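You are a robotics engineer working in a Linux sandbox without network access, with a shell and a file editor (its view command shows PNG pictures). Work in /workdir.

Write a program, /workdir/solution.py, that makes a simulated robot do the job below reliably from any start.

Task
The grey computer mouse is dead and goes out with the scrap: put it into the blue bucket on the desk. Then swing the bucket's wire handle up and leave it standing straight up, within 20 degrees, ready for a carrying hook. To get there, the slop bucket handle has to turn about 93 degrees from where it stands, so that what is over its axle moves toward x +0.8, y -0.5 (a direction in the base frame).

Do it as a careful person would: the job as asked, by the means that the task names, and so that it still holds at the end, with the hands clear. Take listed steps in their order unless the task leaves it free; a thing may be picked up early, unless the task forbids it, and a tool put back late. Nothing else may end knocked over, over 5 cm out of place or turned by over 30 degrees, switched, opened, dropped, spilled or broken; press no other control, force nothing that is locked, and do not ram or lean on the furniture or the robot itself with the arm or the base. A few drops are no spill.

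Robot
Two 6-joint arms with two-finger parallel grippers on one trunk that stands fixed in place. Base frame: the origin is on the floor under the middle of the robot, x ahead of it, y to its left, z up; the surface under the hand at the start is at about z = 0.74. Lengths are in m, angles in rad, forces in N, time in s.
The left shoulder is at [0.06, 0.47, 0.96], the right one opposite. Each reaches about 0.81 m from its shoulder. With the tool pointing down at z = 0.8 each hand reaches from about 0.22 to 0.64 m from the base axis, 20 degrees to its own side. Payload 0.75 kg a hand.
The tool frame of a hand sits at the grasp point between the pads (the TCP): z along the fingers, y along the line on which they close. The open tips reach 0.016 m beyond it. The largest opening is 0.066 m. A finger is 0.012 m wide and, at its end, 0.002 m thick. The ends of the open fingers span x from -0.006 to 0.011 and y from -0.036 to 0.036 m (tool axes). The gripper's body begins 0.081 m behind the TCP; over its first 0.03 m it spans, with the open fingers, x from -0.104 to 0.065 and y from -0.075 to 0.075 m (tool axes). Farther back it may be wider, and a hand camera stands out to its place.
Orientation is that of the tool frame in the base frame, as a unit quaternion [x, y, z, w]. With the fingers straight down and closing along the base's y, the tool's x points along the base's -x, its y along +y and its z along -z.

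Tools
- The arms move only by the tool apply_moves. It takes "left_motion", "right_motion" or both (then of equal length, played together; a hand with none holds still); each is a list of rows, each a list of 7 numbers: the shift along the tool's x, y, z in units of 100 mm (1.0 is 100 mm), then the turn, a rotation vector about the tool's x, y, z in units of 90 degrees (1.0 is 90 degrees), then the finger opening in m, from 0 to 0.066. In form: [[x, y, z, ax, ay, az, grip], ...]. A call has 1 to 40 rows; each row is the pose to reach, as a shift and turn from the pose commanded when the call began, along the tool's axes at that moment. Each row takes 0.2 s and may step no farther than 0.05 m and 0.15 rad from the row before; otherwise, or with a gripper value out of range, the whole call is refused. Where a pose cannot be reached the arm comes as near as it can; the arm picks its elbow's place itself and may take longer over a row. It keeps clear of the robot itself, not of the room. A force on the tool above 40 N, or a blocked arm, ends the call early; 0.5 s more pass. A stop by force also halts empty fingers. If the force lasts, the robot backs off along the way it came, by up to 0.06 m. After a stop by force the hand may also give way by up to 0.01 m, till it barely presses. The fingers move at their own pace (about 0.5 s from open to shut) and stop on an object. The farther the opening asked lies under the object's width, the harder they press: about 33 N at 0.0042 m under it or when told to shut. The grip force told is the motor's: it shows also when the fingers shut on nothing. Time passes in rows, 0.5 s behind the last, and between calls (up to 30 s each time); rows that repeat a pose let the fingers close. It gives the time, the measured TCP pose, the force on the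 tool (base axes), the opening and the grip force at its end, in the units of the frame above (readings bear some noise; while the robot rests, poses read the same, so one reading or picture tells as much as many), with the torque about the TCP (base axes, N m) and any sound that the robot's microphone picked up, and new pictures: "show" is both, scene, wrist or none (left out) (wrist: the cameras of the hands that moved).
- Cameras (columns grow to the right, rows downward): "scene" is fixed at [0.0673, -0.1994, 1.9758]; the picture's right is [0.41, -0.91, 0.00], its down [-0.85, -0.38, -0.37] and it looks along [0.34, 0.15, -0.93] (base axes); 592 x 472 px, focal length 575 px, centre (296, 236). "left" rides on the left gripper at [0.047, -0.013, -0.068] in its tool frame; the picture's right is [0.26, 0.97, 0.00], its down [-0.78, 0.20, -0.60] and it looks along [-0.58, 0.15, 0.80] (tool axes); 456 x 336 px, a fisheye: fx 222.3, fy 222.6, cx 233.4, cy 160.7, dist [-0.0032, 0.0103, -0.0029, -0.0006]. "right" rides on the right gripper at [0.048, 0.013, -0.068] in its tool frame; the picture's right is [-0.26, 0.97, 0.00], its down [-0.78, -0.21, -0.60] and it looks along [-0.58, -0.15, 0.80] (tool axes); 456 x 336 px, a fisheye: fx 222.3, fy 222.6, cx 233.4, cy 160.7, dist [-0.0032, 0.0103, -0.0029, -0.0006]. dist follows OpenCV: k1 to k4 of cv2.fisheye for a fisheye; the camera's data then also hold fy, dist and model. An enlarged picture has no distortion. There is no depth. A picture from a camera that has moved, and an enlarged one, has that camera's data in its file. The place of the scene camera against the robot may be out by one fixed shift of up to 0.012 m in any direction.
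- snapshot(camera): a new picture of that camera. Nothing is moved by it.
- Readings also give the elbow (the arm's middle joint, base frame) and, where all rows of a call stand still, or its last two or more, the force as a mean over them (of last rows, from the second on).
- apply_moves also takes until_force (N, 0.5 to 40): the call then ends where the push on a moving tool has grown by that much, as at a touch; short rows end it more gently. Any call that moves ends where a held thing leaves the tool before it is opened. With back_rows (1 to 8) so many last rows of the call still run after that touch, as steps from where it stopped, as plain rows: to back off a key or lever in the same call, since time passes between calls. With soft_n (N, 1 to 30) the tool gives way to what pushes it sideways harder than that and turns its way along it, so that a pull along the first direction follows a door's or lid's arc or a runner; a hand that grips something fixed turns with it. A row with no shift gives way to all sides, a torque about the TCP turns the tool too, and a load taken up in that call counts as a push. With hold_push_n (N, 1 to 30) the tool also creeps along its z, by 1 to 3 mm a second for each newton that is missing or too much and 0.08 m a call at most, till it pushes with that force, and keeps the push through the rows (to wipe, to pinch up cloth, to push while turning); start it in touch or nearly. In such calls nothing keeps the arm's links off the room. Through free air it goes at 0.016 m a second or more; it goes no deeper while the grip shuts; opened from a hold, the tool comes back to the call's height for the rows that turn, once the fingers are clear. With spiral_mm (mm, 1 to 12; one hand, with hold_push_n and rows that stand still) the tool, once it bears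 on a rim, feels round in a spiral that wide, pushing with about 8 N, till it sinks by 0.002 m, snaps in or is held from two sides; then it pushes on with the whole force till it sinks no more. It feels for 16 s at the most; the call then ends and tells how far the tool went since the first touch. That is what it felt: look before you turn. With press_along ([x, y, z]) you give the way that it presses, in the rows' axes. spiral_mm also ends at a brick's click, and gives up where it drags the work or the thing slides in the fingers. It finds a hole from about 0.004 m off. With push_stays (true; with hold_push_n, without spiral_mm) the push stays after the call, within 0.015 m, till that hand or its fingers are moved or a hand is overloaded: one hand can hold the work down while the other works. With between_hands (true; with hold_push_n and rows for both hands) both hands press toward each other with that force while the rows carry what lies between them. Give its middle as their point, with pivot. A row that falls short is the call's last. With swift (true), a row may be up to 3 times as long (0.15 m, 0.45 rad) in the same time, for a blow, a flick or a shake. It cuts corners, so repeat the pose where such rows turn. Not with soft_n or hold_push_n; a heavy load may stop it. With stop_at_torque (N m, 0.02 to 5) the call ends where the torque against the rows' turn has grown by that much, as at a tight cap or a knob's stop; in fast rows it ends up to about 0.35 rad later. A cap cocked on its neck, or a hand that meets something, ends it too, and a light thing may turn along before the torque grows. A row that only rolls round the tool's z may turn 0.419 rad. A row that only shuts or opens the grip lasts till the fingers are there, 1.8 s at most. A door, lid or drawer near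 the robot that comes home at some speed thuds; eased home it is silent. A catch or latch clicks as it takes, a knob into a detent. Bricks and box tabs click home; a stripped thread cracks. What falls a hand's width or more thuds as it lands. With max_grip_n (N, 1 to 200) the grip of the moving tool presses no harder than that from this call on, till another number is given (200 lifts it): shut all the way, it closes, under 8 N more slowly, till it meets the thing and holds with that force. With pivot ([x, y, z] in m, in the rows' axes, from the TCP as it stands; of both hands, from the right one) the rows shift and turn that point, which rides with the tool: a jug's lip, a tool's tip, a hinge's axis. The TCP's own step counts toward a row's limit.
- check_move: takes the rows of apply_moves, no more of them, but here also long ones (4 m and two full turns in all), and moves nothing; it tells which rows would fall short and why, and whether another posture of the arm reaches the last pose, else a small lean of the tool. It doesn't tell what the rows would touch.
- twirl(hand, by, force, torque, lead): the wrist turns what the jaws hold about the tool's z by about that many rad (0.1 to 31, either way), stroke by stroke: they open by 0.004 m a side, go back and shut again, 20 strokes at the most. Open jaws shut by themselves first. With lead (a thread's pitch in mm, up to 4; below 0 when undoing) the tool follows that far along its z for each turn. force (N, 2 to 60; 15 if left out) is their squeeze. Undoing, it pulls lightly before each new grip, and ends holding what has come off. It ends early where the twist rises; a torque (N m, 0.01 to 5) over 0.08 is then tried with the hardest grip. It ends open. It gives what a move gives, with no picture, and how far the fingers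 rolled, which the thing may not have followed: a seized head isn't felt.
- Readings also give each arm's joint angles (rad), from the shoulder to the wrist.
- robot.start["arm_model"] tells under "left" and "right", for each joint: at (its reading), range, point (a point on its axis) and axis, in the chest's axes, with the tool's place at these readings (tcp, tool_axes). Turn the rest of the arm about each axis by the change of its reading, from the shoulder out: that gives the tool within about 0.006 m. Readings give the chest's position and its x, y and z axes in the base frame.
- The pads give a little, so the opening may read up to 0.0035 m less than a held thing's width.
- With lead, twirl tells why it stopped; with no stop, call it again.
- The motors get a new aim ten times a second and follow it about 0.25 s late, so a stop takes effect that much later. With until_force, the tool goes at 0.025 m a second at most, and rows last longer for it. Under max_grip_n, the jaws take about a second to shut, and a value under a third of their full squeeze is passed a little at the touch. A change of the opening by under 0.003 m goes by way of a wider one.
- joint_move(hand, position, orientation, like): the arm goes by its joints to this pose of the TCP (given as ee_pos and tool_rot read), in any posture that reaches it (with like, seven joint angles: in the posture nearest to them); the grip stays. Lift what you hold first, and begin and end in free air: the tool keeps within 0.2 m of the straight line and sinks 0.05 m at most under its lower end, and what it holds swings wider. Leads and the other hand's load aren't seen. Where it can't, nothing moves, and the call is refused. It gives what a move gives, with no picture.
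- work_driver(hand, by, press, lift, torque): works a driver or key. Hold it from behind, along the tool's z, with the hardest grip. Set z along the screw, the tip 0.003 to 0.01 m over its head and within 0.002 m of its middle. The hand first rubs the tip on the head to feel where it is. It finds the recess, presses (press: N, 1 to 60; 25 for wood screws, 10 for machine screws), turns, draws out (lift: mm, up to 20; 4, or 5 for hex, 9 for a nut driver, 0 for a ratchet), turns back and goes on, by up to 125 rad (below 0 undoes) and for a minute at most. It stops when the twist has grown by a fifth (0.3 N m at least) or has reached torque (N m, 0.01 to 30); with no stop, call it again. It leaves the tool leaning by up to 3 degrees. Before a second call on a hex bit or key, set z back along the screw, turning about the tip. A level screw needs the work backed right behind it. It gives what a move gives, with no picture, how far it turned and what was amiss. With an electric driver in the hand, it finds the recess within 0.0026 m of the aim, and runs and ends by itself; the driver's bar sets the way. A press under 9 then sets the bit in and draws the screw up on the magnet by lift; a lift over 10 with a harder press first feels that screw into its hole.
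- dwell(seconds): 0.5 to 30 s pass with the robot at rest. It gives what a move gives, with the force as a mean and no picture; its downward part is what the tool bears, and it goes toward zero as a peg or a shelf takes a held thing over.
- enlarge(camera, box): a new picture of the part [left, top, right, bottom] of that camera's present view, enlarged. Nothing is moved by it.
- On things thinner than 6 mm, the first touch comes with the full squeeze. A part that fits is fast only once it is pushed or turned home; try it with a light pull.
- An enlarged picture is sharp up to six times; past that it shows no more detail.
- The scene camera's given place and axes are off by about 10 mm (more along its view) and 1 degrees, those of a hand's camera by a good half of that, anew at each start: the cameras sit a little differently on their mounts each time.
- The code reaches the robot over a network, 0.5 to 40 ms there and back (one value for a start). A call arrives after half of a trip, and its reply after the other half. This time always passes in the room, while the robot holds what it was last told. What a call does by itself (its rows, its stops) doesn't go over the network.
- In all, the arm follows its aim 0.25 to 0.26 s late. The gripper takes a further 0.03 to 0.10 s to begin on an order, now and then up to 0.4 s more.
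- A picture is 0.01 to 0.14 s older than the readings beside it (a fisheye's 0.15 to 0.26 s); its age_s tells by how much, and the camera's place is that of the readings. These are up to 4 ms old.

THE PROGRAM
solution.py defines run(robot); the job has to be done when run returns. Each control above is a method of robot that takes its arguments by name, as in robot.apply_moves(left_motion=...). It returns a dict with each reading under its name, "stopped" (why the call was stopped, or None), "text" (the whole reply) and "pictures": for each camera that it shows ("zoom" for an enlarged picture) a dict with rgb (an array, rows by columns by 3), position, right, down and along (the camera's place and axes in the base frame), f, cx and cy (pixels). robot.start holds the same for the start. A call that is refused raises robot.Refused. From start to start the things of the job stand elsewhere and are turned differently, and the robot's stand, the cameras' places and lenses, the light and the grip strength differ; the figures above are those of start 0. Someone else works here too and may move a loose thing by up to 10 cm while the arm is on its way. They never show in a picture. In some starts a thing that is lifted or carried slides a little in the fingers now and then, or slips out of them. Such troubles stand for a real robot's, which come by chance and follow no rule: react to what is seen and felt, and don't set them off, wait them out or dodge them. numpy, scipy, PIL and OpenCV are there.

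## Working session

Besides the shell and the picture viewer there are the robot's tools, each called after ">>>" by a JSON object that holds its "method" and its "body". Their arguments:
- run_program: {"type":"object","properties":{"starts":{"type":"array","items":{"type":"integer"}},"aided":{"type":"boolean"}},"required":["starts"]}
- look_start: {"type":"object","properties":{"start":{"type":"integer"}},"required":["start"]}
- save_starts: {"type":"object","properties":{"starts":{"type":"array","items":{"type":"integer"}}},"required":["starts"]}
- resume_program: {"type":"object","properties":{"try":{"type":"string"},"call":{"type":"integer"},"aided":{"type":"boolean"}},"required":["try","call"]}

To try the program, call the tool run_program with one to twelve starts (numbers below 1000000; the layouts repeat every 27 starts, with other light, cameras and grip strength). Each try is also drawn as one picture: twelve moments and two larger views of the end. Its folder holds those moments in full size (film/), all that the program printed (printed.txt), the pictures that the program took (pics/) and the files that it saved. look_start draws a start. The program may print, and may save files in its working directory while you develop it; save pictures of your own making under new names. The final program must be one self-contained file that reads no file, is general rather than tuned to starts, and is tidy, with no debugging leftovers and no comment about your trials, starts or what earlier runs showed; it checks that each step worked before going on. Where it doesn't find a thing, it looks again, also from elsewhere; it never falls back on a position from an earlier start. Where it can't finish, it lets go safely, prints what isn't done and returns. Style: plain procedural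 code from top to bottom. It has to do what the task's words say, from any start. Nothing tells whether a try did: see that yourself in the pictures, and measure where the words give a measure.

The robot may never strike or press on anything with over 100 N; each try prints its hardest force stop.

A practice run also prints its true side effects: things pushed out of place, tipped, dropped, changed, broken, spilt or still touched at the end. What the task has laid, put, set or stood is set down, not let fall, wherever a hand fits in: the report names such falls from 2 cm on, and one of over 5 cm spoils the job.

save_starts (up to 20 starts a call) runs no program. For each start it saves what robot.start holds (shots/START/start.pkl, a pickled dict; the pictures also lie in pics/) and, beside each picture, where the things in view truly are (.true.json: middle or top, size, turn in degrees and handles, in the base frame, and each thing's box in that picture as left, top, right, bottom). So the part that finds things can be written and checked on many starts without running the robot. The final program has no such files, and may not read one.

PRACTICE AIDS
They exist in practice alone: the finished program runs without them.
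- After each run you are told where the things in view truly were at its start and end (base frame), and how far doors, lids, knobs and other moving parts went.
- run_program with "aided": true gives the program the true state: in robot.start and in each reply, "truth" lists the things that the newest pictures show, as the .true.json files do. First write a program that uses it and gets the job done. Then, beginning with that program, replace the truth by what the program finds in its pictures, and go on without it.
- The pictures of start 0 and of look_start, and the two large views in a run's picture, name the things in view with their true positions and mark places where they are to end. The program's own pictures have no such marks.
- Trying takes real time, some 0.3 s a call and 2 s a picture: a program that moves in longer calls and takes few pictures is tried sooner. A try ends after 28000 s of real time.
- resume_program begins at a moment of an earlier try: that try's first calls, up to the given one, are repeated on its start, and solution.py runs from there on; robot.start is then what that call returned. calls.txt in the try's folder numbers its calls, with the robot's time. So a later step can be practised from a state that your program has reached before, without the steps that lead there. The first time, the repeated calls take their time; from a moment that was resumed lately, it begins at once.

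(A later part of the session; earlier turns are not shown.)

```bash
cd /workdir; cat dev/parts/50_job.py dev/spy.py dev/vt.py dev/ed.py dev/t4p.py
```

```text
# ---------------------------------------------------------------- the mouse

def lying(world):
    """The mouse's pose, set level."""
    origin, axes = frame(world, "mouse")
    level = turn(2, np.arctan2(axes[1, 0], axes[0, 0]))
    return origin + (axes - level) @ PINCH, level


def pass_mouse(world, holder, pose, doubt):
    """Note that the mouse, at this pose, now moves with that hand, or with none."""
    world["holder"] = holder
    origin, axes = chain(inverse(frame(world, holder)), pose) if holder else pose
    assume(world, "mouse", [*(origin + axes @ PINCH), *Rotation.from_matrix(axes).as_euler("ZXY")], doubt)


def holding(world, hand):
    """Tells whether the mouse is still between the fingers; if not, they open."""
    if world[hand]["width"] > 0.025:
        return True
    origin, axes = lying(world)
    pass_mouse(world, None, (origin * [1, 1, 0] + MOUSE_SEAT * UP, axes), DOUBT["mouse"])
    world["mouse seen"] = False
    fingers(world, hand, OPEN)
    return False


def back_off(world, hand, by):
    return glide(world, hand, [backed(frame(world, hand), by)])


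def pick(world, hand, tilt, side):
    """Come to the mouse in stages, looking at each, and lift it by its buttons. Tells whether it is held."""
    def target(by):
        return backed(chain(lying(world), hold(tilt, side)), by)

    def worth():
        return pinch_worth(world, hand, lying(world), np.array([tilt]), np.array([side]))[0]

    least = min(worth(), 0.025) - 0.008
    if not travel(world, hand, posture(hand, *target(0.08))):
        world["mouse seen"] = False
        return False
    for here, there in ((0.08, 0.035), (0.035, 0.0), (0.0, 0.0)):
        seen = see_mouse(world, look(world, hand))
        off = np.linalg.norm(target(here)[0] - frame(world, hand)[0])
        if not seen or worth() < least or off > 0.012 + here / 2:
            back_off(world, hand, 0.08 - here)
            return False
        if (here or off > 0.004) and not glide(world, hand, [target(here), target(there)], 0.012, exact=True):
            back_off(world, hand, 0.06)
            return False
    world["picked at"] = lying(world)
    fingers(world, hand, 0.0)
    pass_mouse(world, hand, frame(world, "mouse"), [0.003, 0.004, 0.003, 0.08, 0.08, 0.08])
    position, axes = target(0.01)
    return holding(world, hand) and glide(world, hand, [(position + 0.02 * UP, axes)], 0.012) and holding(world, hand)


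def set_down(world, hand, tilt, side, place):
    """Lay the held mouse on the desk and see where it lies."""
    position, axes = chain(place, hold(tilt, side))
    if not (travel(world, hand, posture(hand, position + 0.04 * UP, axes)) and holding(world, hand)):
        return
    glide(world, hand, [(position - 0.003 * UP, axes)], 0.01)
    fingers(world, hand, OPEN)
    pass_mouse(world, None, place, SHIFTED["mouse"])
    back_off(world, hand, 0.08)
    see_mouse(world, look(world, hand))


def lay_in_bucket(world):
    """Carry the held mouse over the rim, lay it on the bucket's floor and see that it lies there."""
    see_load(world, look(world, "left"))
    path = plan_entry(world)
    for _ in range(4):
        if not (travel(world, "left", path[0]) and holding(world, "left")):
            return
        picture = look(world, "left")
        see_load(world, picture)
        if not see_bucket(world, picture):
            find_bucket(world)
        path = plan_entry(world)
        if np.linalg.norm(tool_pose("left", path[0])[0] - frame(world, "left")[0]) < 0.03:
            break
    drive(world, "left", path[:-2], 0.025) and drive(world, "left", path[-2:], 0.01)
    origin, axes = lying(world)
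    fingers(world, "left", OPEN)
    pass_mouse(world, None, (origin * [1, 1, 0] + BUCKET_FLOOR * UP, axes), SHIFTED["mouse"])
    drive(world, "left", path[-2:-7:-1], 0.015)
    see_mouse(world, look(world, "left"), 0.05)
    drive(world, "left", path[-7::-1], 0.025)


def in_bucket(world):
    return np.hypot(*within(world, "bucket", frame(world, "mouse")[0])[:2]) < FOOT_RADIUS - 0.015


def scrap_mouse(world):
    for _ in range(6):
        if not world["mouse seen"]:
            survey(world)
            find_mouse(world)
        if in_bucket(world):
            return
        worth, hand, tilt, side, place = plan_pick(world)
        if worth < -0.05:
            raise Unfinished("the mouse lies where no hand can take it")
        park(world, other_hand(hand))
        if pick(world, hand, tilt, side):
            if place:
                set_down(world, hand, tilt, side, place)
            else:
                lay_in_bucket(world)
        if world["holder"] and holding(world, hand):
            set_down(world, hand, tilt, side, world["picked at"])
    raise Unfinished("the mouse would not go into the bucket")


# ---------------------------------------------------------------- the handle

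def lift_of(world):
    """How far the handle is raised from the side on which it lay."""
    lift = world["state"][SLOT["handle"]][0]
    return np.pi - lift if world["handle side"] else lift


def watch_handle(world, hand, lifts):
    """Measure bucket and handle with a hand's camera; the handle is expected at one of these lifts."""
    picture = look(world, hand)
    world["cover"] = loosened(world["cover"], "bucket", [0.003, 0.003, 0.02])
    see_bucket(world, picture)
    return see_handle(world, picture, np.pi - np.array(lifts) if world["handle side"] else lifts)


def swing_handle(world, radius):
    """Slip a fingertip under the handle, lift it past the rim and push it on till it stands."""
    world["handle side"] = np.pi * (world["state"][SLOT["handle"]][0] > np.pi / 2)
    worth, hand, first, v = plan_lift(world)
    if worth < -0.1:
        raise Unfinished("the handle lies where no hand can reach it")
    low, high = v[:4], v[4:]
    if not travel(world, hand, first):
        return
    watch_handle(world, hand, [HANDLE_DOWN])
    under = scoop_pose(world, low, radius, SCOOP_HEIGHT)
    glide(world, hand, [backed(under, 0.04), under], 0.012, exact=True)
    watch_handle(world, hand, [HANDLE_DOWN])
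    glide(world, hand, [scoop_pose(world, low, radius, height) for height in (SCOOP_HEIGHT, AXLE_HEIGHT - 0.003)], 0.008)
    watch_handle(world, hand, np.radians([-3, 2, 7]))
    glide(world, hand, [scoop_pose(world, low, radius, height) for height in (AXLE_HEIGHT, BUCKET_TOP + 0.012)], 0.008)
    watch_handle(world, hand, np.radians(np.arange(-3, 30, 5)))
    glide(world, hand, sweep_poses(world, v, np.radians(75)), 0.012)
    watch_handle(world, hand, np.radians(np.arange(60, 91, 5)))
    aim, beyond = np.radians(75), False
    for _ in range(6):
        short = np.pi / 2 - lift_of(world)
        if abs(short) < np.radians(3):
            break
        aim, beyond = aim + 0.9 * short if beyond == (short < 0) else np.pi / 2, short < 0
        glide(world, hand, [pushing_pose(world, aim, high, beyond)], 0.006)
        watch_handle(world, hand, np.radians(np.arange(70, 121, 5)))
    free = pushing_pose(world, lift_of(world), high, 0.5)
    glide(world, hand, [free, backed(free, 0.06)], 0.01)


def raise_handle(world):
    for _ in range(2):
        survey(world)
        if abs(world["state"][SLOT["handle"]][0] - np.pi / 2) < np.radians(12):
            return
        swing_handle(world, RIM_RADIUS + 0.004)
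    raise Unfinished("the handle would not stay up")


# ---------------------------------------------------------------- the job

def new_world(robot):
    world = {"robot": robot, "state": np.zeros(ENDS[-1]), "cover": np.diag(np.concatenate(list(DOUBT.values())) ** 2),
             "holder": None, "mouse seen": False, "scene camera": camera_pose(robot.start["pictures"]["scene"]),
             **{hand: {"grip": OPEN, "lag": 0.085, "calibrated": False} for hand in HANDS}}
    note(world, robot.start)
    for hand in HANDS:
        rest(world, hand)
        world[hand + " camera"] = chain(inverse(frame(world, hand)), camera_pose(robot.start["pictures"][hand]))
    world["state"][SLOT["handle"]] = HANDLE_DOWN
    return world


def survey(world):
    """With the arms out of the way, see how the bucket stands."""
    find_bucket(world)
    for hand in HANDS:
        park(world, hand)
    find_handle(world)


def run(robot):
    world = new_world(robot)
    to_do = ["put the mouse into the bucket", "stand the handle up"]
    try:
        find_desk(world)
        scrap_mouse(world)
        to_do.pop(0)
        raise_handle(world)
    except (Unfinished, robot.Refused) as trouble:
        print(f"Not done: {' and '.join(to_do)} ({trouble}).")
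        return
    print("The mouse lies in the bucket and the handle stands upright.")


import pickle as _pk, sys as _sys, time as _time, copy as _copy
class Spy:
    def __init__(s,robot):
        s.r=robot; s.start=robot.start; s.Refused=robot.Refused; s.n=0; s.f=open('log.pkl','wb'); s.t=open('trace.txt','w'); s.s=open('spots.pkl','wb')
        _pk.dump((0,'start',{},robot.start,''),s.f); s.truth={t['name']:t for t in robot.start.get('truth',[])}; s.k=0
    def say(s,*a):
        with np.printoptions(precision=3,suppress=True,linewidth=200): print(*a,file=s.t,flush=True)
    def __getattr__(s,name):
        fn=getattr(s.r,name)
        def call(**kw):
            st=[];f=_sys._getframe(1)
            while f and f.f_code.co_name!='run':
                if f.f_code.co_name not in ('send','drive','w_','scrap_mouse','raise_handle'): st.append(f.f_code.co_name)
                f=f.f_back
            st='>'.join(st[::-1]); s.n+=1
            try: r=fn(**kw)
            except s.Refused as e:
                s.say(s.n,st,'!! REFUSED',e); raise
            for t in r.get('truth',[]) or []: s.truth[t['name']]=t
            _pk.dump((s.n,name,kw,r,st),s.f); s.f.flush()
            h=kw.get('hand') or ('left' if 'left_motion' in kw else 'right' if 'right_motion' in kw else None)
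            extra=[l for l in r['text'].split('\n') if not l.startswith(('time_s','left_','right_','chest','left joints allow','right joints allow'))]
            if h: s.say('#%d'%s.n,r['time_s'],st,name if name!='apply_moves' else '',h[0],len(kw.get(h+'_motion',[])),np.array(r[h+'_ee_pos']),'F',np.array(r[h+'_contact_force']).round().astype(int),'w',r[h+'_grip_width'],('!! '+' | '.join(extra)) if extra else '')
            elif name=='dwell' and any('sound' in l.lower() or 'heard' in l.lower() for l in extra): s.say('#%d'%s.n,st,'!!',extra)
            return r
        return call
def _tv(th):
    o={}
    if 'slop bucket' in th: b=th['slop bucket']; o['bucket']=np.r_[b['centre'][:2],np.radians(b['yaw']-90)]
    if 'grey headphones' in th: o['desk']=np.array(th['grey headphones']['centre'][:2])-[0.52,-0.685]
    if 'slop bucket handle' in th: o['handle']=np.radians([90-th['slop bucket handle']['now']])
    if 'grey mouse' in th: m=th['grey mouse']; o['mouse']=np.r_[m['centre'],np.radians(m['yaw']+90),np.radians(m['tilt'])]
    return o
def _est(world,thing):
    if thing=='mouse':
        o,a=frame(world,'mouse'); return np.r_[o+a@[0,-0.0045,0.019],np.arctan2(a[1,0],a[0,0]),np.arccos(min(1,a[2,2]))]
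    return world['state'][SLOT[thing+' camera' if thing in HANDS else thing]]
def _wrap(name,after):
    fn=globals()[name]
    def w_(*a,**k):
        t=_time.process_time(); r=fn(*a,**k); after(r,_time.process_time()-t,*a,**k); return r
    globals()[name]=w_
def _fits(r,t,world,picture,thing,states,reach,cover,count):
    SPY.k+=1; SPY.q=[round(float(f[0]),2) for f in r[:4]]+(['n%d/%d'%(len(r[0][2]['at']),r[0][2]['whole'])] if r else [])
    _pk.dump(dict(k=SPY.k,n=SPY.n,world=_copy.deepcopy({k:v for k,v in world.items() if k!='robot'}),camera=picture['camera'],thing=thing,states=states if len(states)<100 else None,reach=reach,cover=cover,count=count,found=r[:4],truth=dict(SPY.truth)),SPY.s); SPY.s.flush()
def _spot(r,t,world,picture,thing,*a,**k):
    e=_est(world,thing); tv=_tv(SPY.truth).get(thing)
    SPY.say('   s%d'%SPY.k,picture['camera'],thing,'ok' if r else '?? MISS',SPY.q,e,*(['err',wrap(e-tv)] if tv is not None else []),'%.1fs'%t)
_wrap('fits',_fits); _wrap('spot',_spot)
_wrap('plan_pick',lambda r,t,w:SPY.say('   plan_pick %.3f'%r[0],r[1],'tilt %d side %.1f'%(np.degrees(r[2]),r[3]),r[4] and r[4][0],'%.1fs'%t))
_wrap('plan_lift',lambda r,t,w,*a:SPY.say('   plan_lift %.3f'%r[0],r[1],r[2],np.degrees(r[3]).round().astype(int),'%.1fs'%t))
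_wrap('plan_entry',lambda r,t,w,*a:SPY.say('   plan_entry',None if r is None else (clearance(w,'left',r,load_of(w,'left'),touch=['desk'])[::3],r[-1],'pitch %d'%np.degrees(np.arcsin(chain(tool_pose('left',r[-1]),load_of(w,'left'))[1][2,0]))),'%.1fs'%t))
_wrap('route',lambda r,t,w,h,g,m:(r is None or t>1) and SPY.say('   route',h,m,'?? NONE' if r is None else len(r),'%.1fs'%t))
_wrap('travel',lambda r,t,w,h,g:r or SPY.say('   ?? travel failed',h,g))
_wrap('glide',lambda r,t,w,h,*a,**k:r or SPY.say('   ?? glide failed',h))
def _drive(r,t,w,h,path,*a):
    e=joints(w,h)-path[-1]; SPY.say('      dq',(e*1000).round().astype(int),'lead',(w[h]['lead']*1000).round().astype(int),'mm',((frame(w,h)[0]-tool_pose(h,path[-1])[0])*1000).round().astype(int),'lev %.2f'%lever(h,path[-1]))
_wrap('drive',_drive)
_run=run
def run(robot):
    global SPY,dbg
    SPY=Spy(robot); dbg=SPY.say
    _run(SPY)
import sys,time,pickle; sys.path.insert(0,'/workdir/dev')
from ortho import load
from mont import mont
from lg import loadlog
from scipy.optimize import least_squares
for f in ('10_head','20_room','22_looks','24_belief','26_clear','28_plan'): exec(open(f'/workdir/dev/parts/{f}.py').read())
np.set_printoptions(precision=4,suppress=True,linewidth=220)
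def upd(w,r):
    if 'left_ee_pos' not in r: return
    for h in HANDS: w.setdefault(h,{}).update(read=np.delete(np.array(r[h+'_joint angles']),2)*JOINT_SIGN[h],width=r[h+'_grip_width'])
def mk(d,th=None):
    w=dict(state=np.zeros(ENDS[-1]),cover=np.diag(np.concatenate(list(DOUBT.values()))**2),holder=None); upd(w,d)
    w['scene camera']=camera_pose(d['pictures']['scene'])
    for h in HANDS: w[h+' camera']=chain(inverse(tool_pose(h,w[h]['read'])),camera_pose(d['pictures'][h]))
    if th: settruth(w,th)
    return w
def truthvals(th):
    b=th['slop bucket']; m=th['grey mouse']; a=np.radians(m['yaw']+90)
    return {'desk':np.array(th['grey headphones']['centre'][:2])-[0.52,-0.685],'bucket':np.r_[b['centre'][:2],np.radians(b['yaw']-90)],'handle':[np.radians(90-th['slop bucket handle']['now'])],
     'mouse':np.r_[np.r_[m['centre'][:2],m['foot_top_z'][0]]+turn(2,a)@(PINCH+[0,0.0045,0]),a,0,0]}
def settruth(w,th):
    for k,v in truthvals(th).items(): w['state'][SLOT[k]]=v
def draw(pic,edgesl,size=440,pad=25,box=None,mask=False):
    at=np.vstack([e['at'] for e in edgesl]); c=(at.max(0)+at.min(0))/2; h=(at.max(0)-at.min(0)).max()/2+pad
    if box: c,h=np.array(box[:2]),box[2]
    s=size/2/h; src=np.ascontiguousarray(pic['rgb'][...,::-1]); src=(255*(src/255)**0.7).astype(np.uint8)
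    if mask: src[~pic['clear'],2]=120
    im=cv2.warpAffine(src,np.array([[s,0,size/2-s*c[0]],[0,s,size/2-s*c[1]]]),(size,size),flags=cv2.INTER_CUBIC)
    for e in edgesl:
        ok=e['weight']*np.exp(-0.25*(e['off']/e['blur'])**2) if 'off' in e else np.ones(len(e['at']))
        for p,o in zip((e['at']-c)*s+size/2,ok): cv2.circle(im,(int(round(p[0])),int(round(p[1]))),1,(0,255,0) if o>0.4 else (0,0,255),-1)
    return im
import glob
for f in ('30_motion','40_sight','50_job'): exec(open(f'/workdir/dev/parts/{f}.py').read())
def rundir(run): return glob.glob('/workdir/runs/%03d_start%s'%(int(str(run).split('.')[0]),(str(run).split('.')+['*'])[1]))[0]
def spots(run):
    f=open(rundir(run)+'/spots.pkl','rb'); out={}
    while True:
        try: s=pickle.load(f); out[s['k']]=s
        except EOFError: return out
def picof(log,s):
    for n,name,kw,r,st in log[::-1]:
        if n<=s['n'] and name in('snapshot','enlarge'): return prepared(s['world'],s['camera'],list(r['pictures'].values())[0])
def show(run,ks,out='dev/m1.png',cols=4,full=False,mask=False):
    S=spots(run); L=loadlog(rundir(run)); ims=[];lab=[]
    for k in ks:
        s=S[k]; pic=picof(L,s); h,w=pic['rgb'].shape[:2]; e=[f[2] for f in s['found'][:1] if len(f[2]['at'])]
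        ims.append(draw(pic,e or [dict(at=np.zeros((1,2)))],box=(w/2,h/2,w/2) if full or not e else None,mask=mask)); lab.append('s%d %s %s'%(k,s['thing'],['%.2f'%f[0] for f in s['found'][:1]]))
    mont(ims,out,cols,1,lab)
def sub(f,a,b):
    import glob
    f=glob.glob('/workdir/dev/parts/%s*'%f)[0]
    s=open(f).read(); assert s.count(a)==1,(f,s.count(a),a); open(f,'w').write(s.replace(a,b))
exec(open('dev/vt.py').read())
np.set_printoptions(precision=2)
for s in eval(sys.argv[1]):
    d,th=load(s); w=mk(d,th); w['handle side']=0
    for h in HANDS: w[h]['read']=PARKED[h]
    t=time.time(); b,hand,tilt,side,spot=plan_pick(w); t1=time.time()
    out=[s,'pick %.3f'%b,hand,round(np.degrees(tilt)),int(np.sign(side)),'first %.3f'%pinch_worth(w,hand,frame(w,'mouse'),np.array([tilt]),np.array([side]))[0]]+([spot[0][:2],round(np.degrees(np.arctan2(spot[1][1,0],spot[1][0,0])))] if spot else ['direct'])
    print(*out,'%.1fs'%(t1-t),flush=True)
```

View /workdir/start0/pics/000_scene.png

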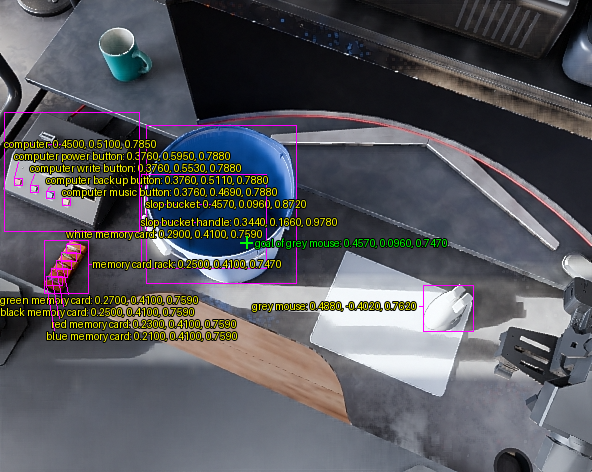

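```bash
cd /workdir; ls runs; cat runs/015_start6/trace.txt | grep -v dq | cut -c1-200 | head -150; cat runs/015_start6/printed.txt | head; ls runs/015_start6
```

```text
003_start2
004_start2
005_start2
006_start15
007_start2
008_start2
009_start15
009_start20
010_start20
010_start22
010_start25
011_start22
012_start22
013_start0
014_start1
015_start25
015_start3
015_start6
015_start8
   s1 scene desk ok [0.75, 0.75, 0.6, 'n254/339'] [0.008 0.056] err [0.008 0.006] 0.2s
   s2 scene bucket ok [0.62, 0.61, 0.14, 'n131/131'] [0.481 0.084 0.   ] err [ 0.013 -0.011  1.047] 0.2s
#5 4.9 survey>park>travel  l 9 [0.218 0.556 1.142] F [ 9  1 11] w 0.066 
#6 7.0 survey>park>travel  r 8 [ 0.225 -0.54   1.142] F [ 6 -1 10] w 0.0661 
   s3 scene bucket ok [0.75, 0.75, 0.74, 0.74, 'n135/135'] [ 0.484  0.078 -0.   ] err [ 0.016 -0.017  1.047] 0.2s
   s4 scene handle ok [0.59, 'n71/124'] [-0.05] err [0.002] 0.0s
   s6 scene mouse ok [0.64, 0.44, 0.26, 0.22, 'n220/220'] [ 0.573 -0.371  0.761 -0.482  0.004] err [ 0.017 -0.019 -0.001  0.007  0.004] 0.3s
   plan_pick 0.015 right tilt -46 side -1.0 [ 0.379 -0.153  0.741] 1.1s
#13 22.6 pick>travel  r 35 [ 0.543 -0.348  0.828] F [-11  -6   3] w 0.0661 
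   s7 right right ok [0.87, 0.87, 0.86, 0.86, 'n178/272'] [-0.007 -0.005  0.002  0.001 -0.    -0.003] 0.4s
   s8 right mouse ok [0.71, 0.71, 0.16, 0.16, 'n207/207'] [ 0.56  -0.364  0.761 -0.484  0.003] err [ 0.004 -0.012 -0.001  0.005  0.003] 0.4s
#16 26.7 pick>glide  r 9 [ 0.555 -0.359  0.799] F [-12  -5   6] w 0.0661 
   s9 right mouse ok [0.74, 0.69, 0.16, 0.09, 'n182/182'] [ 0.561 -0.362  0.761 -0.485  0.002] err [ 0.005 -0.01  -0.001  0.004  0.002] 0.4s
#19 29.9 pick>glide  r 6 [ 0.579 -0.37   0.775] F [-11  -3   6] w 0.0661 
   s10 right mouse ok [0.72, 0.72, 0.28, 0.22, 'n163/166'] [ 0.561 -0.363  0.761 -0.485  0.003] err [ 0.005 -0.011 -0.001  0.004  0.003] 0.4s
#22 33.0 pick>fingers  r 4 [ 0.58  -0.369  0.775] F [-11  -3   6] w 0.0413 
#23 34.5 pick>glide  r 5 [ 0.572 -0.367  0.799] F [ 13   4 -12] w 0.0413 
#24 36.9 set_down>travel  r 40 [ 0.52  -0.333  0.82 ] F [3 4 1] w 0.0001 !! stopped in row 9 (right hand): the held thing left the tool; the commanded pose is now the measured one
   ?? travel failed right [0.512 0.709 1.59  0.836 1.242 0.869]
#25 38.7 holding>fingers  r 4 [ 0.521 -0.334  0.82 ] F [-2  0  2] w 0.066 
   s11 scene bucket ok [0.75, 0.74, 0.16, 'n124/124'] [ 0.473  0.086 -1.053] err [ 0.005 -0.009 -0.005] 0.1s
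#28 46.5 survey>park>travel  r 30 [ 0.225 -0.53   1.145] F [ 3  0 -3] w 0.066 
   s12 scene bucket ok [0.81, 0.81, 0.8, 0.8, 'n125/125'] [ 0.473  0.086 -1.053] err [ 0.005 -0.009 -0.006] 0.2s
   s13 scene handle ok [0.58, 'n71/124'] [-0.05] err [0.002] 0.0s
   s15 scene mouse ok [0.67, 0.67, 0.67, 0.23, 'n223/223'] [ 0.542 -0.349  0.761 -0.68   0.005] err [ 0.006 -0.012 -0.001  0.     0.005] 0.3s
   plan_pick 0.022 right tilt -43 side -0.3 [ 0.372 -0.133  0.741] 1.3s
#35 61.4 pick>travel  r 32 [ 0.513 -0.327  0.832] F [-9 -7  5] w 0.066 
   s16 right mouse ok [0.67, 0.67, 0.13, 0.12, 'n214/214'] [ 0.542 -0.349  0.761 -0.681  0.004] err [ 0.006 -0.012 -0.001 -0.     0.004] 0.4s
#38 64.8 pick>glide  r 7 [ 0.539 -0.345  0.802] F [-12  -6   5] w 0.066 
#39 66.2 pick>glide  r 4 [ 0.537 -0.345  0.801] F [-10  -7   4] w 0.066 
#40 67.5 pick>glide  r 4 [ 0.538 -0.344  0.802] F [-6 -4  4] w 0.066 
   s17 right mouse ok [0.69, 0.69, 0.27, 0.14, 'n176/176'] [ 0.542 -0.349  0.761 -0.681  0.003] err [ 0.006 -0.012 -0.001 -0.001  0.003] 0.4s
#43 70.7 pick>glide  r 6 [ 0.558 -0.361  0.777] F [-12  -3   6] w 0.066 
#44 72.0 pick>glide  r 4 [ 0.557 -0.36   0.776] F [-12  -6   6] w 0.066 
#45 73.4 pick>glide  r 4 [ 0.556 -0.358  0.776] F [-8 -4  5] w 0.066 
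   s18 right mouse ok [0.7, 0.7, 0.24, 0.22, 'n174/174'] [ 0.541 -0.349  0.761 -0.681  0.004] err [ 0.005 -0.012 -0.001 -0.     0.004] 0.4s
#48 76.4 pick>fingers  r 4 [ 0.557 -0.358  0.776] F [-4 -1  4] w 0.0414 
#49 77.9 pick>glide  r 5 [ 0.551 -0.356  0.803] F [ 13   5 -11] w 0.0414 
#50 86.2 set_down>travel  r 38 [ 0.353 -0.112  0.82 ] F [-2 -1  3] w 0.0414 
#51 88.1 set_down>glide  r 7 [ 0.352 -0.11   0.782] F [-13 -11  11] w 0.0414 
#52 89.6 set_down>fingers  r 4 [ 0.352 -0.11   0.779] F [-10  -7   6] w 0.0658 
#53 92.0 set_down>back_off>glide  r 9 [ 0.393 -0.15   0.84 ] F [ 0  0 -8] w 0.0658 
   s19 right mouse ok [0.64, 0.36, 0.18, 0.17, 'n214/214'] [ 0.375 -0.134  0.76   2.422  0.004] err [ 0.008 -0.01  -0.001 -0.004 -0.049] 0.4s
   plan_pick 0.036 left tilt 36 side -0.4 None 0.4s
#56 99.5 park>travel  r 25 [ 0.227 -0.533  1.146] F [ 6  0 10] w 0.0658 
#57 108.3 pick>travel  l 40 [ 0.312 -0.081  0.855] F [ 0 -3  5] w 0.066 
#58 109.5 pick>travel  l 3 [ 0.305 -0.076  0.831] F [ 2 -2  5] w 0.066 
   s20 left left ok [0.75, 0.75, 0.75, 0.75, 'n178/272'] [-0.002  0.002  0.002 -0.007 -0.004  0.006] 0.4s
   s21 left mouse ok [0.56, 0.55, 0.3, 0.23, 'n205/205'] [ 0.364 -0.127  0.762  2.431  0.023] err [-0.003 -0.003  0.001  0.005 -0.03 ] 0.4s
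#61 113.6 pick>glide  l 9 [ 0.303 -0.094  0.801] F [-6 18  5] w 0.066 
#62 115.0 pick>glide  l 4 [ 0.303 -0.094  0.8  ] F [  3 -14  -9] w 0.066 
#63 116.3 pick>glide  l 4 [ 0.304 -0.092  0.801] F [  4 -12  -9] w 0.066 
   s22 left mouse ok [0.6, 0.6, 0.59, 0.17, 'n210/210'] [ 0.363 -0.127  0.762  2.434  0.027] err [-0.004 -0.003  0.001  0.008 -0.025] 0.4s
#66 119.6 pick>glide  l 6 [ 0.318 -0.108  0.771] F [-7 18  6] w 0.066 
#67 120.9 pick>glide  l 4 [ 0.319 -0.109  0.772] F [  5 -14  -9] w 0.066 
#68 122.2 pick>glide  l 4 [ 0.318 -0.109  0.772] F [ 2 -5 -8] w 0.066 
   s23 left mouse ok [0.52, 0.51, 0.31, 0.19, 'n186/186'] [ 0.362 -0.126  0.762  2.436  0.031] err [-0.005 -0.002  0.001  0.01  -0.021] 0.4s
#71 125.3 pick>fingers  l 4 [ 0.318 -0.11   0.773] F [  4 -11  -2] w 0.0409 
#72 127.0 pick>glide  l 6 [ 0.316 -0.103  0.794] F [  8 -20 -11] w 0.0409 
   s24 left mouse ok [0.48, 0.41, 0.32, 0.26, 'n119/181'] [ 0.359 -0.12   0.784  2.417  0.113] err [-0.005 -0.003  0.002 -0.009  0.06 ] 0.2s
   plan_entry (array([0.078, 0.071, 0.053, 0.039, 0.034, 0.02 ]), array([-0.792,  0.866,  1.034,  0.023,  1.216, -1.089]), 'pitch 27') 0.4s
#75 133.5 lay_in_bucket>travel  l 21 [0.395 0.056 1.109] F [ -2   1 -10] w 0.0409 
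   s25 left mouse ok [0.55, 0.45, 0.45, 0.19, 'n120/178'] [ 0.429  0.062  1.083 -3.067  0.422] err [-0.003 -0.002  0.001 -0.048 -0.032] 0.2s
   s26 left bucket ok [0.87, 0.86, 0.85, 0.83, 'n67/117'] [ 0.466  0.092 -1.05 ] err [-0.002 -0.003 -0.002] 0.1s
   plan_entry (array([0.078, 0.053, 0.045, 0.036, 0.034, 0.02 ]), array([-0.784,  0.835,  1.093,  0.01 ,  1.14 , -1.042]), 'pitch 28') 0.4s
#78 136.9 lay_in_bucket>travel  l 5 [0.425 0.049 1.103] F [ 17 -24  10] w 0.0409 
   s27 left mouse ok [0.55, 0.54, 0.48, 0.26, 'n121/178'] [ 0.462  0.052  1.08  -3.109  0.438] err [-0.004 -0.003  0.001 -0.072 -0.016] 0.3s
   s28 left bucket ok [0.43, 0.43, 0.42, 0.42, 'n42/117'] [ 0.465  0.092 -1.048] err [-0.003 -0.003 -0.   ] 0.1s
   plan_entry (array([0.07 , 0.046, 0.046, 0.037, 0.033, 0.02 ]), array([-0.785,  0.82 ,  1.12 ,  0.032,  1.181, -0.97 ]), 'pitch 28') 0.4s
#81 142.3 lay_in_bucket  l 15 [0.453 0.084 0.853] F [ 4 -4  4] w 0.0409 
#82 144.3 lay_in_bucket  l 7 [0.453 0.087 0.817] F [ 3 -3  8] w 0.0409 
#83 145.8 lay_in_bucket>fingers  l 4 [0.452 0.088 0.812] F [ 1 -1  4] w 0.0658 
#84 148.3 lay_in_bucket  l 10 [0.453 0.078 0.919] F [ 0  0 -9] w 0.0658 
   s29 left mouse ok [0.56, 0.56, 0.46, 0.25, 'n216/216'] [ 0.484  0.098  0.766 -2.907  0.004] err [-0.008 -0.004  0.003  0.025  0.004] 0.4s
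#87 152.5 lay_in_bucket  l 11 [0.422 0.043 1.102] F [ 2 -1 -8] w 0.0658 
   s30 scene bucket ok [0.77, 0.75, 0.16, 'n70/124'] [ 0.465  0.092 -1.049] err [-0.003 -0.003 -0.001] 0.1s
#90 159.6 survey>park>travel  l 26 [0.217 0.564 1.139] F [-1 -1  6] w 0.0658 
   s31 scene bucket ok [0.8, 0.8, 0.8, 0.8, 'n124/124'] [ 0.465  0.092 -1.049] err [-0.003 -0.003 -0.002] 0.2s
   s32 scene handle ok [0.57, 'n71/124'] [-0.052] err [0.001] 0.0s
   plan_lift 0.023 right [ 0.358  0.668  1.343  1.547  1.221 -0.313] [-12 -15 -10  -6 -30 -16   7  -6] 1.2s
#93 167.8 swing_handle>travel  r 23 [ 0.529 -0.103  1.008] F [-16  -7   2] w 0.0658 
   s33 right bucket ok [0.8, 0.77, 0.72, 0.72, 'n125/187'] [ 0.466  0.093 -1.052] err [-0.002 -0.002 -0.004] 0.2s
   s34 right handle ok [0.51, 'n80/124'] [-0.054] err [-0.001] 0.0s
#96 171.2 swing_handle>glide  r 8 [ 0.533 -0.055  0.996] F [-17 -10   2] w 0.0658 
#97 172.6 swing_handle>glide  r 4 [ 0.533 -0.054  0.996] F [-16  -8   2] w 0.0658 
#98 173.9 swing_handle>glide  r 4 [ 0.533 -0.053  0.996] F [-17  -8   1] w 0.0658 
   s35 right bucket ok [0.72, 0.71, 0.68, 0.67, 'n100/189'] [ 0.468  0.094 -1.023] err [-0.    -0.001  0.024] 0.2s
   s36 right handle ok [0.49, 'n72/124'] [-0.053] err [-0.] 0.0s
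#101 177.2 swing_handle>glide  r 7 [ 0.533 -0.053  1.021] F [ 2  1 -8] w 0.0658 
   s37 right bucket ok [0.74, 0.74, 0.7, 0.69, 'n96/186'] [ 0.467  0.094 -1.023] err [-0.001 -0.001  0.025] 0.2s
   s38 right handle ok [0.58, 0.57, 0.57, 'n64/124'] [0.046] err [0.002] 0.1s
#104 180.6 swing_handle>glide  r 8 [ 0.531 -0.054  1.058] F [ 1  0 -8] w 0.0658 
   s39 right bucket ok [0.65, 0.65, 0.63, 0.31, 'n92/182'] [ 0.467  0.093 -1.019] err [-0.001 -0.002  0.028] 0.2s
   s40 right handle ok [0.58, 0.58, 0.33, 0.32, 'n85/124'] [0.297] err [0.004] 0.1s
#107 186.5 swing_handle>glide  r 20 [0.414 0.051 1.117] F [7 8 0] w 0.0658 
   s41 right bucket ok [0.86, 0.85, 0.85, 0.84, 'n71/119'] [ 0.469  0.095 -1.023] err [ 0.002 -0.     0.042] 0.1s
   s42 right handle ok [0.74, 0.74, 0.52, 0.49, 'n104/124'] [1.289] err [0.008] 0.1s
#110 190.4 swing_handle>glide  r 10 [0.399 0.083 1.106] F [-12 -25 -12] w 0.0658 
   s43 right bucket ok [0.87, 0.87, 0.87, 0.86, 'n75/119'] [ 0.47   0.096 -1.043] err [0.003 0.001 0.022] 0.1s
   s44 right handle ok [0.73, 0.72, 0.72, 0.59, 'n102/124'] [1.537] err [0.01] 0.1s
#113 194.9 swing_handle>glide  r 13 [0.384 0.026 1.145] F [12 20  8] w 0.0658 
   s45 scene bucket ok [0.72, 0.7, 0.09, 'n110/123'] [ 0.466  0.097 -1.045] err [-0.001  0.002  0.019] 0.1s
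#116 202.3 survey>park>travel  r 28 [ 0.225 -0.539  1.143] F [ 7 -1 10] w 0.0658 
   s46 scene bucket ok [0.78, 0.78, 0.78, 0.78, 'n124/124'] [ 0.466  0.097 -1.046] err [-0.001  0.002  0.018] 0.2s
   s47 scene handle ok [0.67, 'n124/124'] [1.612] err [0.085] 0.0s
The mouse lies in the bucket and the handle stands upright.
calls.txt
film
film.png
log.pkl
pics
printed.txt
solution.py
spots.pkl
trace.txt
```

```bash
cd /workdir; grep -B1 dq runs/015_start6/trace.txt | grep -v '^--' | paste - - | awk '{$1=$1};1' | sed -E 's/\[ ?[-0-9. ]+\] F.* w [0-9.]+//' | cut -c1-150 | head -60; cat runs/013_start0/calls.txt | tail -15; tail -12 runs/013_start0/trace.txt | cut -c1-200
```

```text
#5 4.9 survey>park>travel l 9  dq [ 6 -2 4 -7 -2 3] lead [-3 -9 2 7 -2 -3] mm [ 0 0 -1] lev 0.13
#6 7.0 survey>park>travel r 8  dq [-10 -5 4 7 -2 -7] lead [ 7 -6 2 -7 -2 7] mm [-1 0 0] lev 0.13
#13 22.6 pick>travel r 35  dq [ 2 3 -5 -5 2 -3] lead [ 1 0 -1 1 -6 -2] mm [1 1 0] lev 0.40
#16 26.7 pick>glide r 9  dq [-2 -2 2 0 -1 -1] lead [-1 5 -8 -4 -3 6] mm [ 0 -1 1] lev 0.41
#19 29.9 pick>glide r 6  dq [-2 2 -5 -2 2 -2] lead [-1 1 -1 -2 -6 7] mm [ 2 -1 1] lev 0.43
#23 34.5 pick>glide r 5  dq [-2 4 -1 -1 2 -2] lead [ 5 -40 7 6 2 -3] mm [ 0 -1 -1] lev 0.42
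#24 36.9 set_down>travel r 40  !! stopped in row 9 (right hand): the held thing left the tool; the commanded pose is now the measured one dq [ 36 -128
#28 46.5 survey>park>travel r 30  dq [-34 -2 -3 21 3 -35] lead [ 37 -9 -3 -17 0 40] mm [-1 -2 1] lev 0.13
#35 61.4 pick>travel r 32  dq [ -4 -7 9 -15 -4 -2] lead [ 7 10 -15 11 0 -3] mm [ 1 -2 2] lev 0.42
#38 64.8 pick>glide r 7  dq [ -4 -7 5 -13 -6 0] lead [ 1 10 -11 9 2 5] mm [ 2 -1 3] lev 0.43
#39 66.2 pick>glide r 4  dq [-4 -5 5 -2 0 -2] lead [ 7 8 -11 6 4 8] mm [ 0 -2 1] lev 0.43
#40 67.5 pick>glide r 4  dq [-2 -5 0 -1 0 -2] lead [ 5 8 -6 7 3 10] mm [ 1 -1 2] lev 0.43
#43 70.7 pick>glide r 6  dq [ -8 -9 9 -12 -8 -5] lead [ 5 12 -15 8 4 10] mm [ 1 -3 3] lev 0.44
#44 72.0 pick>glide r 4  dq [ -3 -5 7 -13 -1 9] lead [ 6 8 -13 17 5 -4] mm [ 0 -2 2] lev 0.44
#45 73.4 pick>glide r 4  dq [ 0 -5 7 -13 1 8] lead [ 6 8 -13 17 5 -13] mm [ 0 -1 2] lev 0.44
#49 77.9 pick>glide r 5  dq [ -3 -8 7 -14 -2 -1] lead [ 6 -32 -1 18 6 -4] mm [ 1 -2 3] lev 0.44
#50 86.2 set_down>travel r 38  dq [ -4 -2 8 -15 -2 -7] lead [ 0 6 -2 19 -2 2] mm [ 0 -5 -2] lev 0.48
#51 88.1 set_down>glide r 7  dq [ -1 -11 6 -14 3 -1] lead [ 4 14 -12 18 -7 -4] mm [-1 -3 3] lev 0.48
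#53 92.0 set_down>back_off>glide r 9  dq [ -4 -8 4 -18 6 1] lead [ 1 -32 -10 14 -2 4] mm [ 0 -5 2] lev 0.49
#56 99.5 park>travel r 25  dq [-33 3 -4 17 -3 -38] lead [ 30 -12 11 -14 -2 33] mm [ 0 -3 1] lev 0.13
#58 109.5 pick>travel l 3  dq [ 4 2 0 0 -1 5] lead [ -7 1 6 4 -3 -10] mm [ 2 1 -1] lev 0.49
#61 113.6 pick>glide l 9  dq [ 3 7 -4 -15 2 19] lead [ 0 -4 -2 11 -6 -14] mm [ 0 1 -4] lev 0.51
#62 115.0 pick>glide l 4  dq [ 3 7 0 -2 -5 5] lead [ -2 -50 6 6 -2 -10] mm [ 1 1 -4] lev 0.51
#63 116.3 pick>glide l 4  dq [ 2 5 1 -2 4 9] lead [ -5 -48 4 7 0 -14] mm [ 1 3 -4] lev 0.51
#66 119.6 pick>glide l 6  dq [ 3 8 -5 -12 2 15] lead [ 0 -5 -1 8 -6 -10] mm [ 1 1 -4] lev 0.53
#67 120.9 pick>glide l 4  dq [ 3 8 -6 -8 2 10] lead [ -6 -52 12 12 -9 -15] mm [ 1 1 -3] lev 0.53
#68 122.2 pick>glide l 4  dq [ 2 8 -6 -12 2 13] lead [ -5 -52 12 16 -11 -18] mm [ 0 1 -4] lev 0.53
#72 127.0 pick>glide l 6  dq [ 4 18 -13 -12 9 18] lead [ -7 -62 19 8 -5 -13] mm [ 2 2 -8] lev 0.52
#75 133.5 lay_in_bucket>travel l 21  dq [ 1 0 -11 -5 12 0] lead [ 1 -47 5 1 -9 -4] mm [-1 1 3] lev 0.47
#78 136.9 lay_in_bucket>travel l 5  dq [ 2 2 -4 0 6 8] lead [ 1 -49 10 2 -10 -3] mm [1 1 0] lev 0.47
#81 142.3 lay_in_bucket l 15  dq [ 2 13 -11 0 6 3] lead [ -5 -10 17 5 -11 -8] mm [ 1 0 -4] lev 0.54
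#82 144.3 lay_in_bucket l 7  dq [-2 0 -6 1 3 -3] lead [-1 3 12 3 -7 -2] mm [ 1 -1 2] lev 0.54
#84 148.3 lay_in_bucket l 10  dq [ 0 -3 -7 5 8 5] lead [ -4 -52 1 -1 -5 0] mm [1 1 4] lev 0.53
#87 152.5 lay_in_bucket l 11  dq [ 0 5 -12 -5 10 6] lead [ -3 -53 6 1 -6 -1] mm [-1 -1 1] lev 0.47
#90 159.6 survey>park>travel l 26  dq [ 6 -3 6 -10 -4 8] lead [-9 6 0 14 -1 -3] mm [ 0 -1 -1] lev 0.13
#93 167.8 swing_handle>travel r 23  dq [ -3 -4 3 -15 6 1] lead [ 6 7 -10 19 -10 -6] mm [-2 -2 -1] lev 0.50
#96 171.2 swing_handle>glide r 8  dq [ -1 -3 4 -17 4 7] lead [ 4 7 -9 21 -8 -2] mm [-2 -1 -2] lev 0.53
#97 172.6 swing_handle>glide r 4  dq [ -1 -1 2 -17 2 5] lead [ 5 4 -8 21 -6 -10] mm [-1 -1 -3] lev 0.53
#98 173.9 swing_handle>glide r 4  dq [ 1 0 0 -17 2 0] lead [ 3 4 -7 21 -8 -5] mm [-2 0 -3] lev 0.53
#101 177.2 swing_handle>glide r 7  dq [ 2 -1 4 -15 -1 1] lead [ 2 -42 -10 11 -8 3] mm [-2 0 -4] lev 0.53
#104 180.6 swing_handle>glide r 8  dq [ 1 -6 8 -17 4 10] lead [ 0 -37 -14 13 0 -5] mm [-3 -1 -2] lev 0.53
#107 186.5 swing_handle>glide r 20  dq [ 3 -10 20 -8 2 -3] lead [ -1 -27 -12 2 -7 8] mm [-3 -3 -3] lev 0.48
#110 190.4 swing_handle>glide r 10  dq [ 5 -12 35 -11 -4 -1] lead [ -3 16 -39 7 8 -4] mm [-3 -2 -6] lev 0.52
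#113 194.9 swing_handle>glide r 13  dq [ 6 -11 24 -11 -4 4] lead [ -4 -25 -17 6 8 1] mm [-3 -2 -3] lev 0.46
#116 202.3 survey>park>travel r 28  dq [-17 4 3 6 -1 -26] lead [ 13 -11 4 -4 3 20] mm [ 0 -2 -2] lev 0.13
73 133.8 s apply_moves
74 134.8 s dwell
75 134.9 s enlarge
76 136.6 s dwell
77 136.7 s snapshot
78 140.5 s dwell
79 140.5 s enlarge
80 143.6 s dwell
81 143.6 s snapshot
82 144.8 s dwell
83 144.8 s enlarge
84 146.7 s dwell
85 146.7 s snapshot
86 150.8 s dwell
87 150.8 s enlarge
#73 133.8 survey>park>travel  l 38 [0.221 0.565 1.146] F [ 4  0 -8] w 0.066 
   s25 scene bucket ok [0.6, 0.6, 0.6, 0.6, 'n162/162'] [0.454 0.105 2.555] err [-0.003  0.009 -0.028] 0.2s
   s26 scene handle ok [0.53, 'n77/124'] [-0.083] err [-0.03] 0.0s
   s28 scene mouse ok [0.64, 0.63, 0.42, 0.25, 'n224/224'] [ 0.453 -0.05   0.761  2.677  0.01 ] err [-0.007  0.013  0.002 -0.011  0.01 ] 0.4s
   plan_pick -0.011 left tilt 48 side -0.9 None 1.6s
   ?? travel failed left [-1.192  0.645  1.707  1.426  0.529 -1.935]
   s29 scene bucket ok [0.46, 0.44, 0.07, 'n162/162'] [0.454 0.105 2.557] err [-0.003  0.009 -0.026] 0.2s
   s30 scene bucket ok [0.61, 0.6, 0.6, 0.6, 'n162/162'] [0.454 0.105 2.557] err [-0.003  0.009 -0.026] 0.2s
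   s31 scene handle ok [0.53, 'n77/124'] [-0.082] err [-0.029] 0.1s
   s33 scene mouse ok [0.64, 0.63, 0.42, 0.25, 'n224/224'] [ 0.453 -0.05   0.761  2.677  0.01 ] err [-0.007  0.013  0.002 -0.011  0.01 ] 0.4s
   plan_pick -0.011 left tilt 48 side -0.9 None 1.5s
   ?? travel failed left [-1.192  0.645  1.707  1.426  0.529 -1.935]
```

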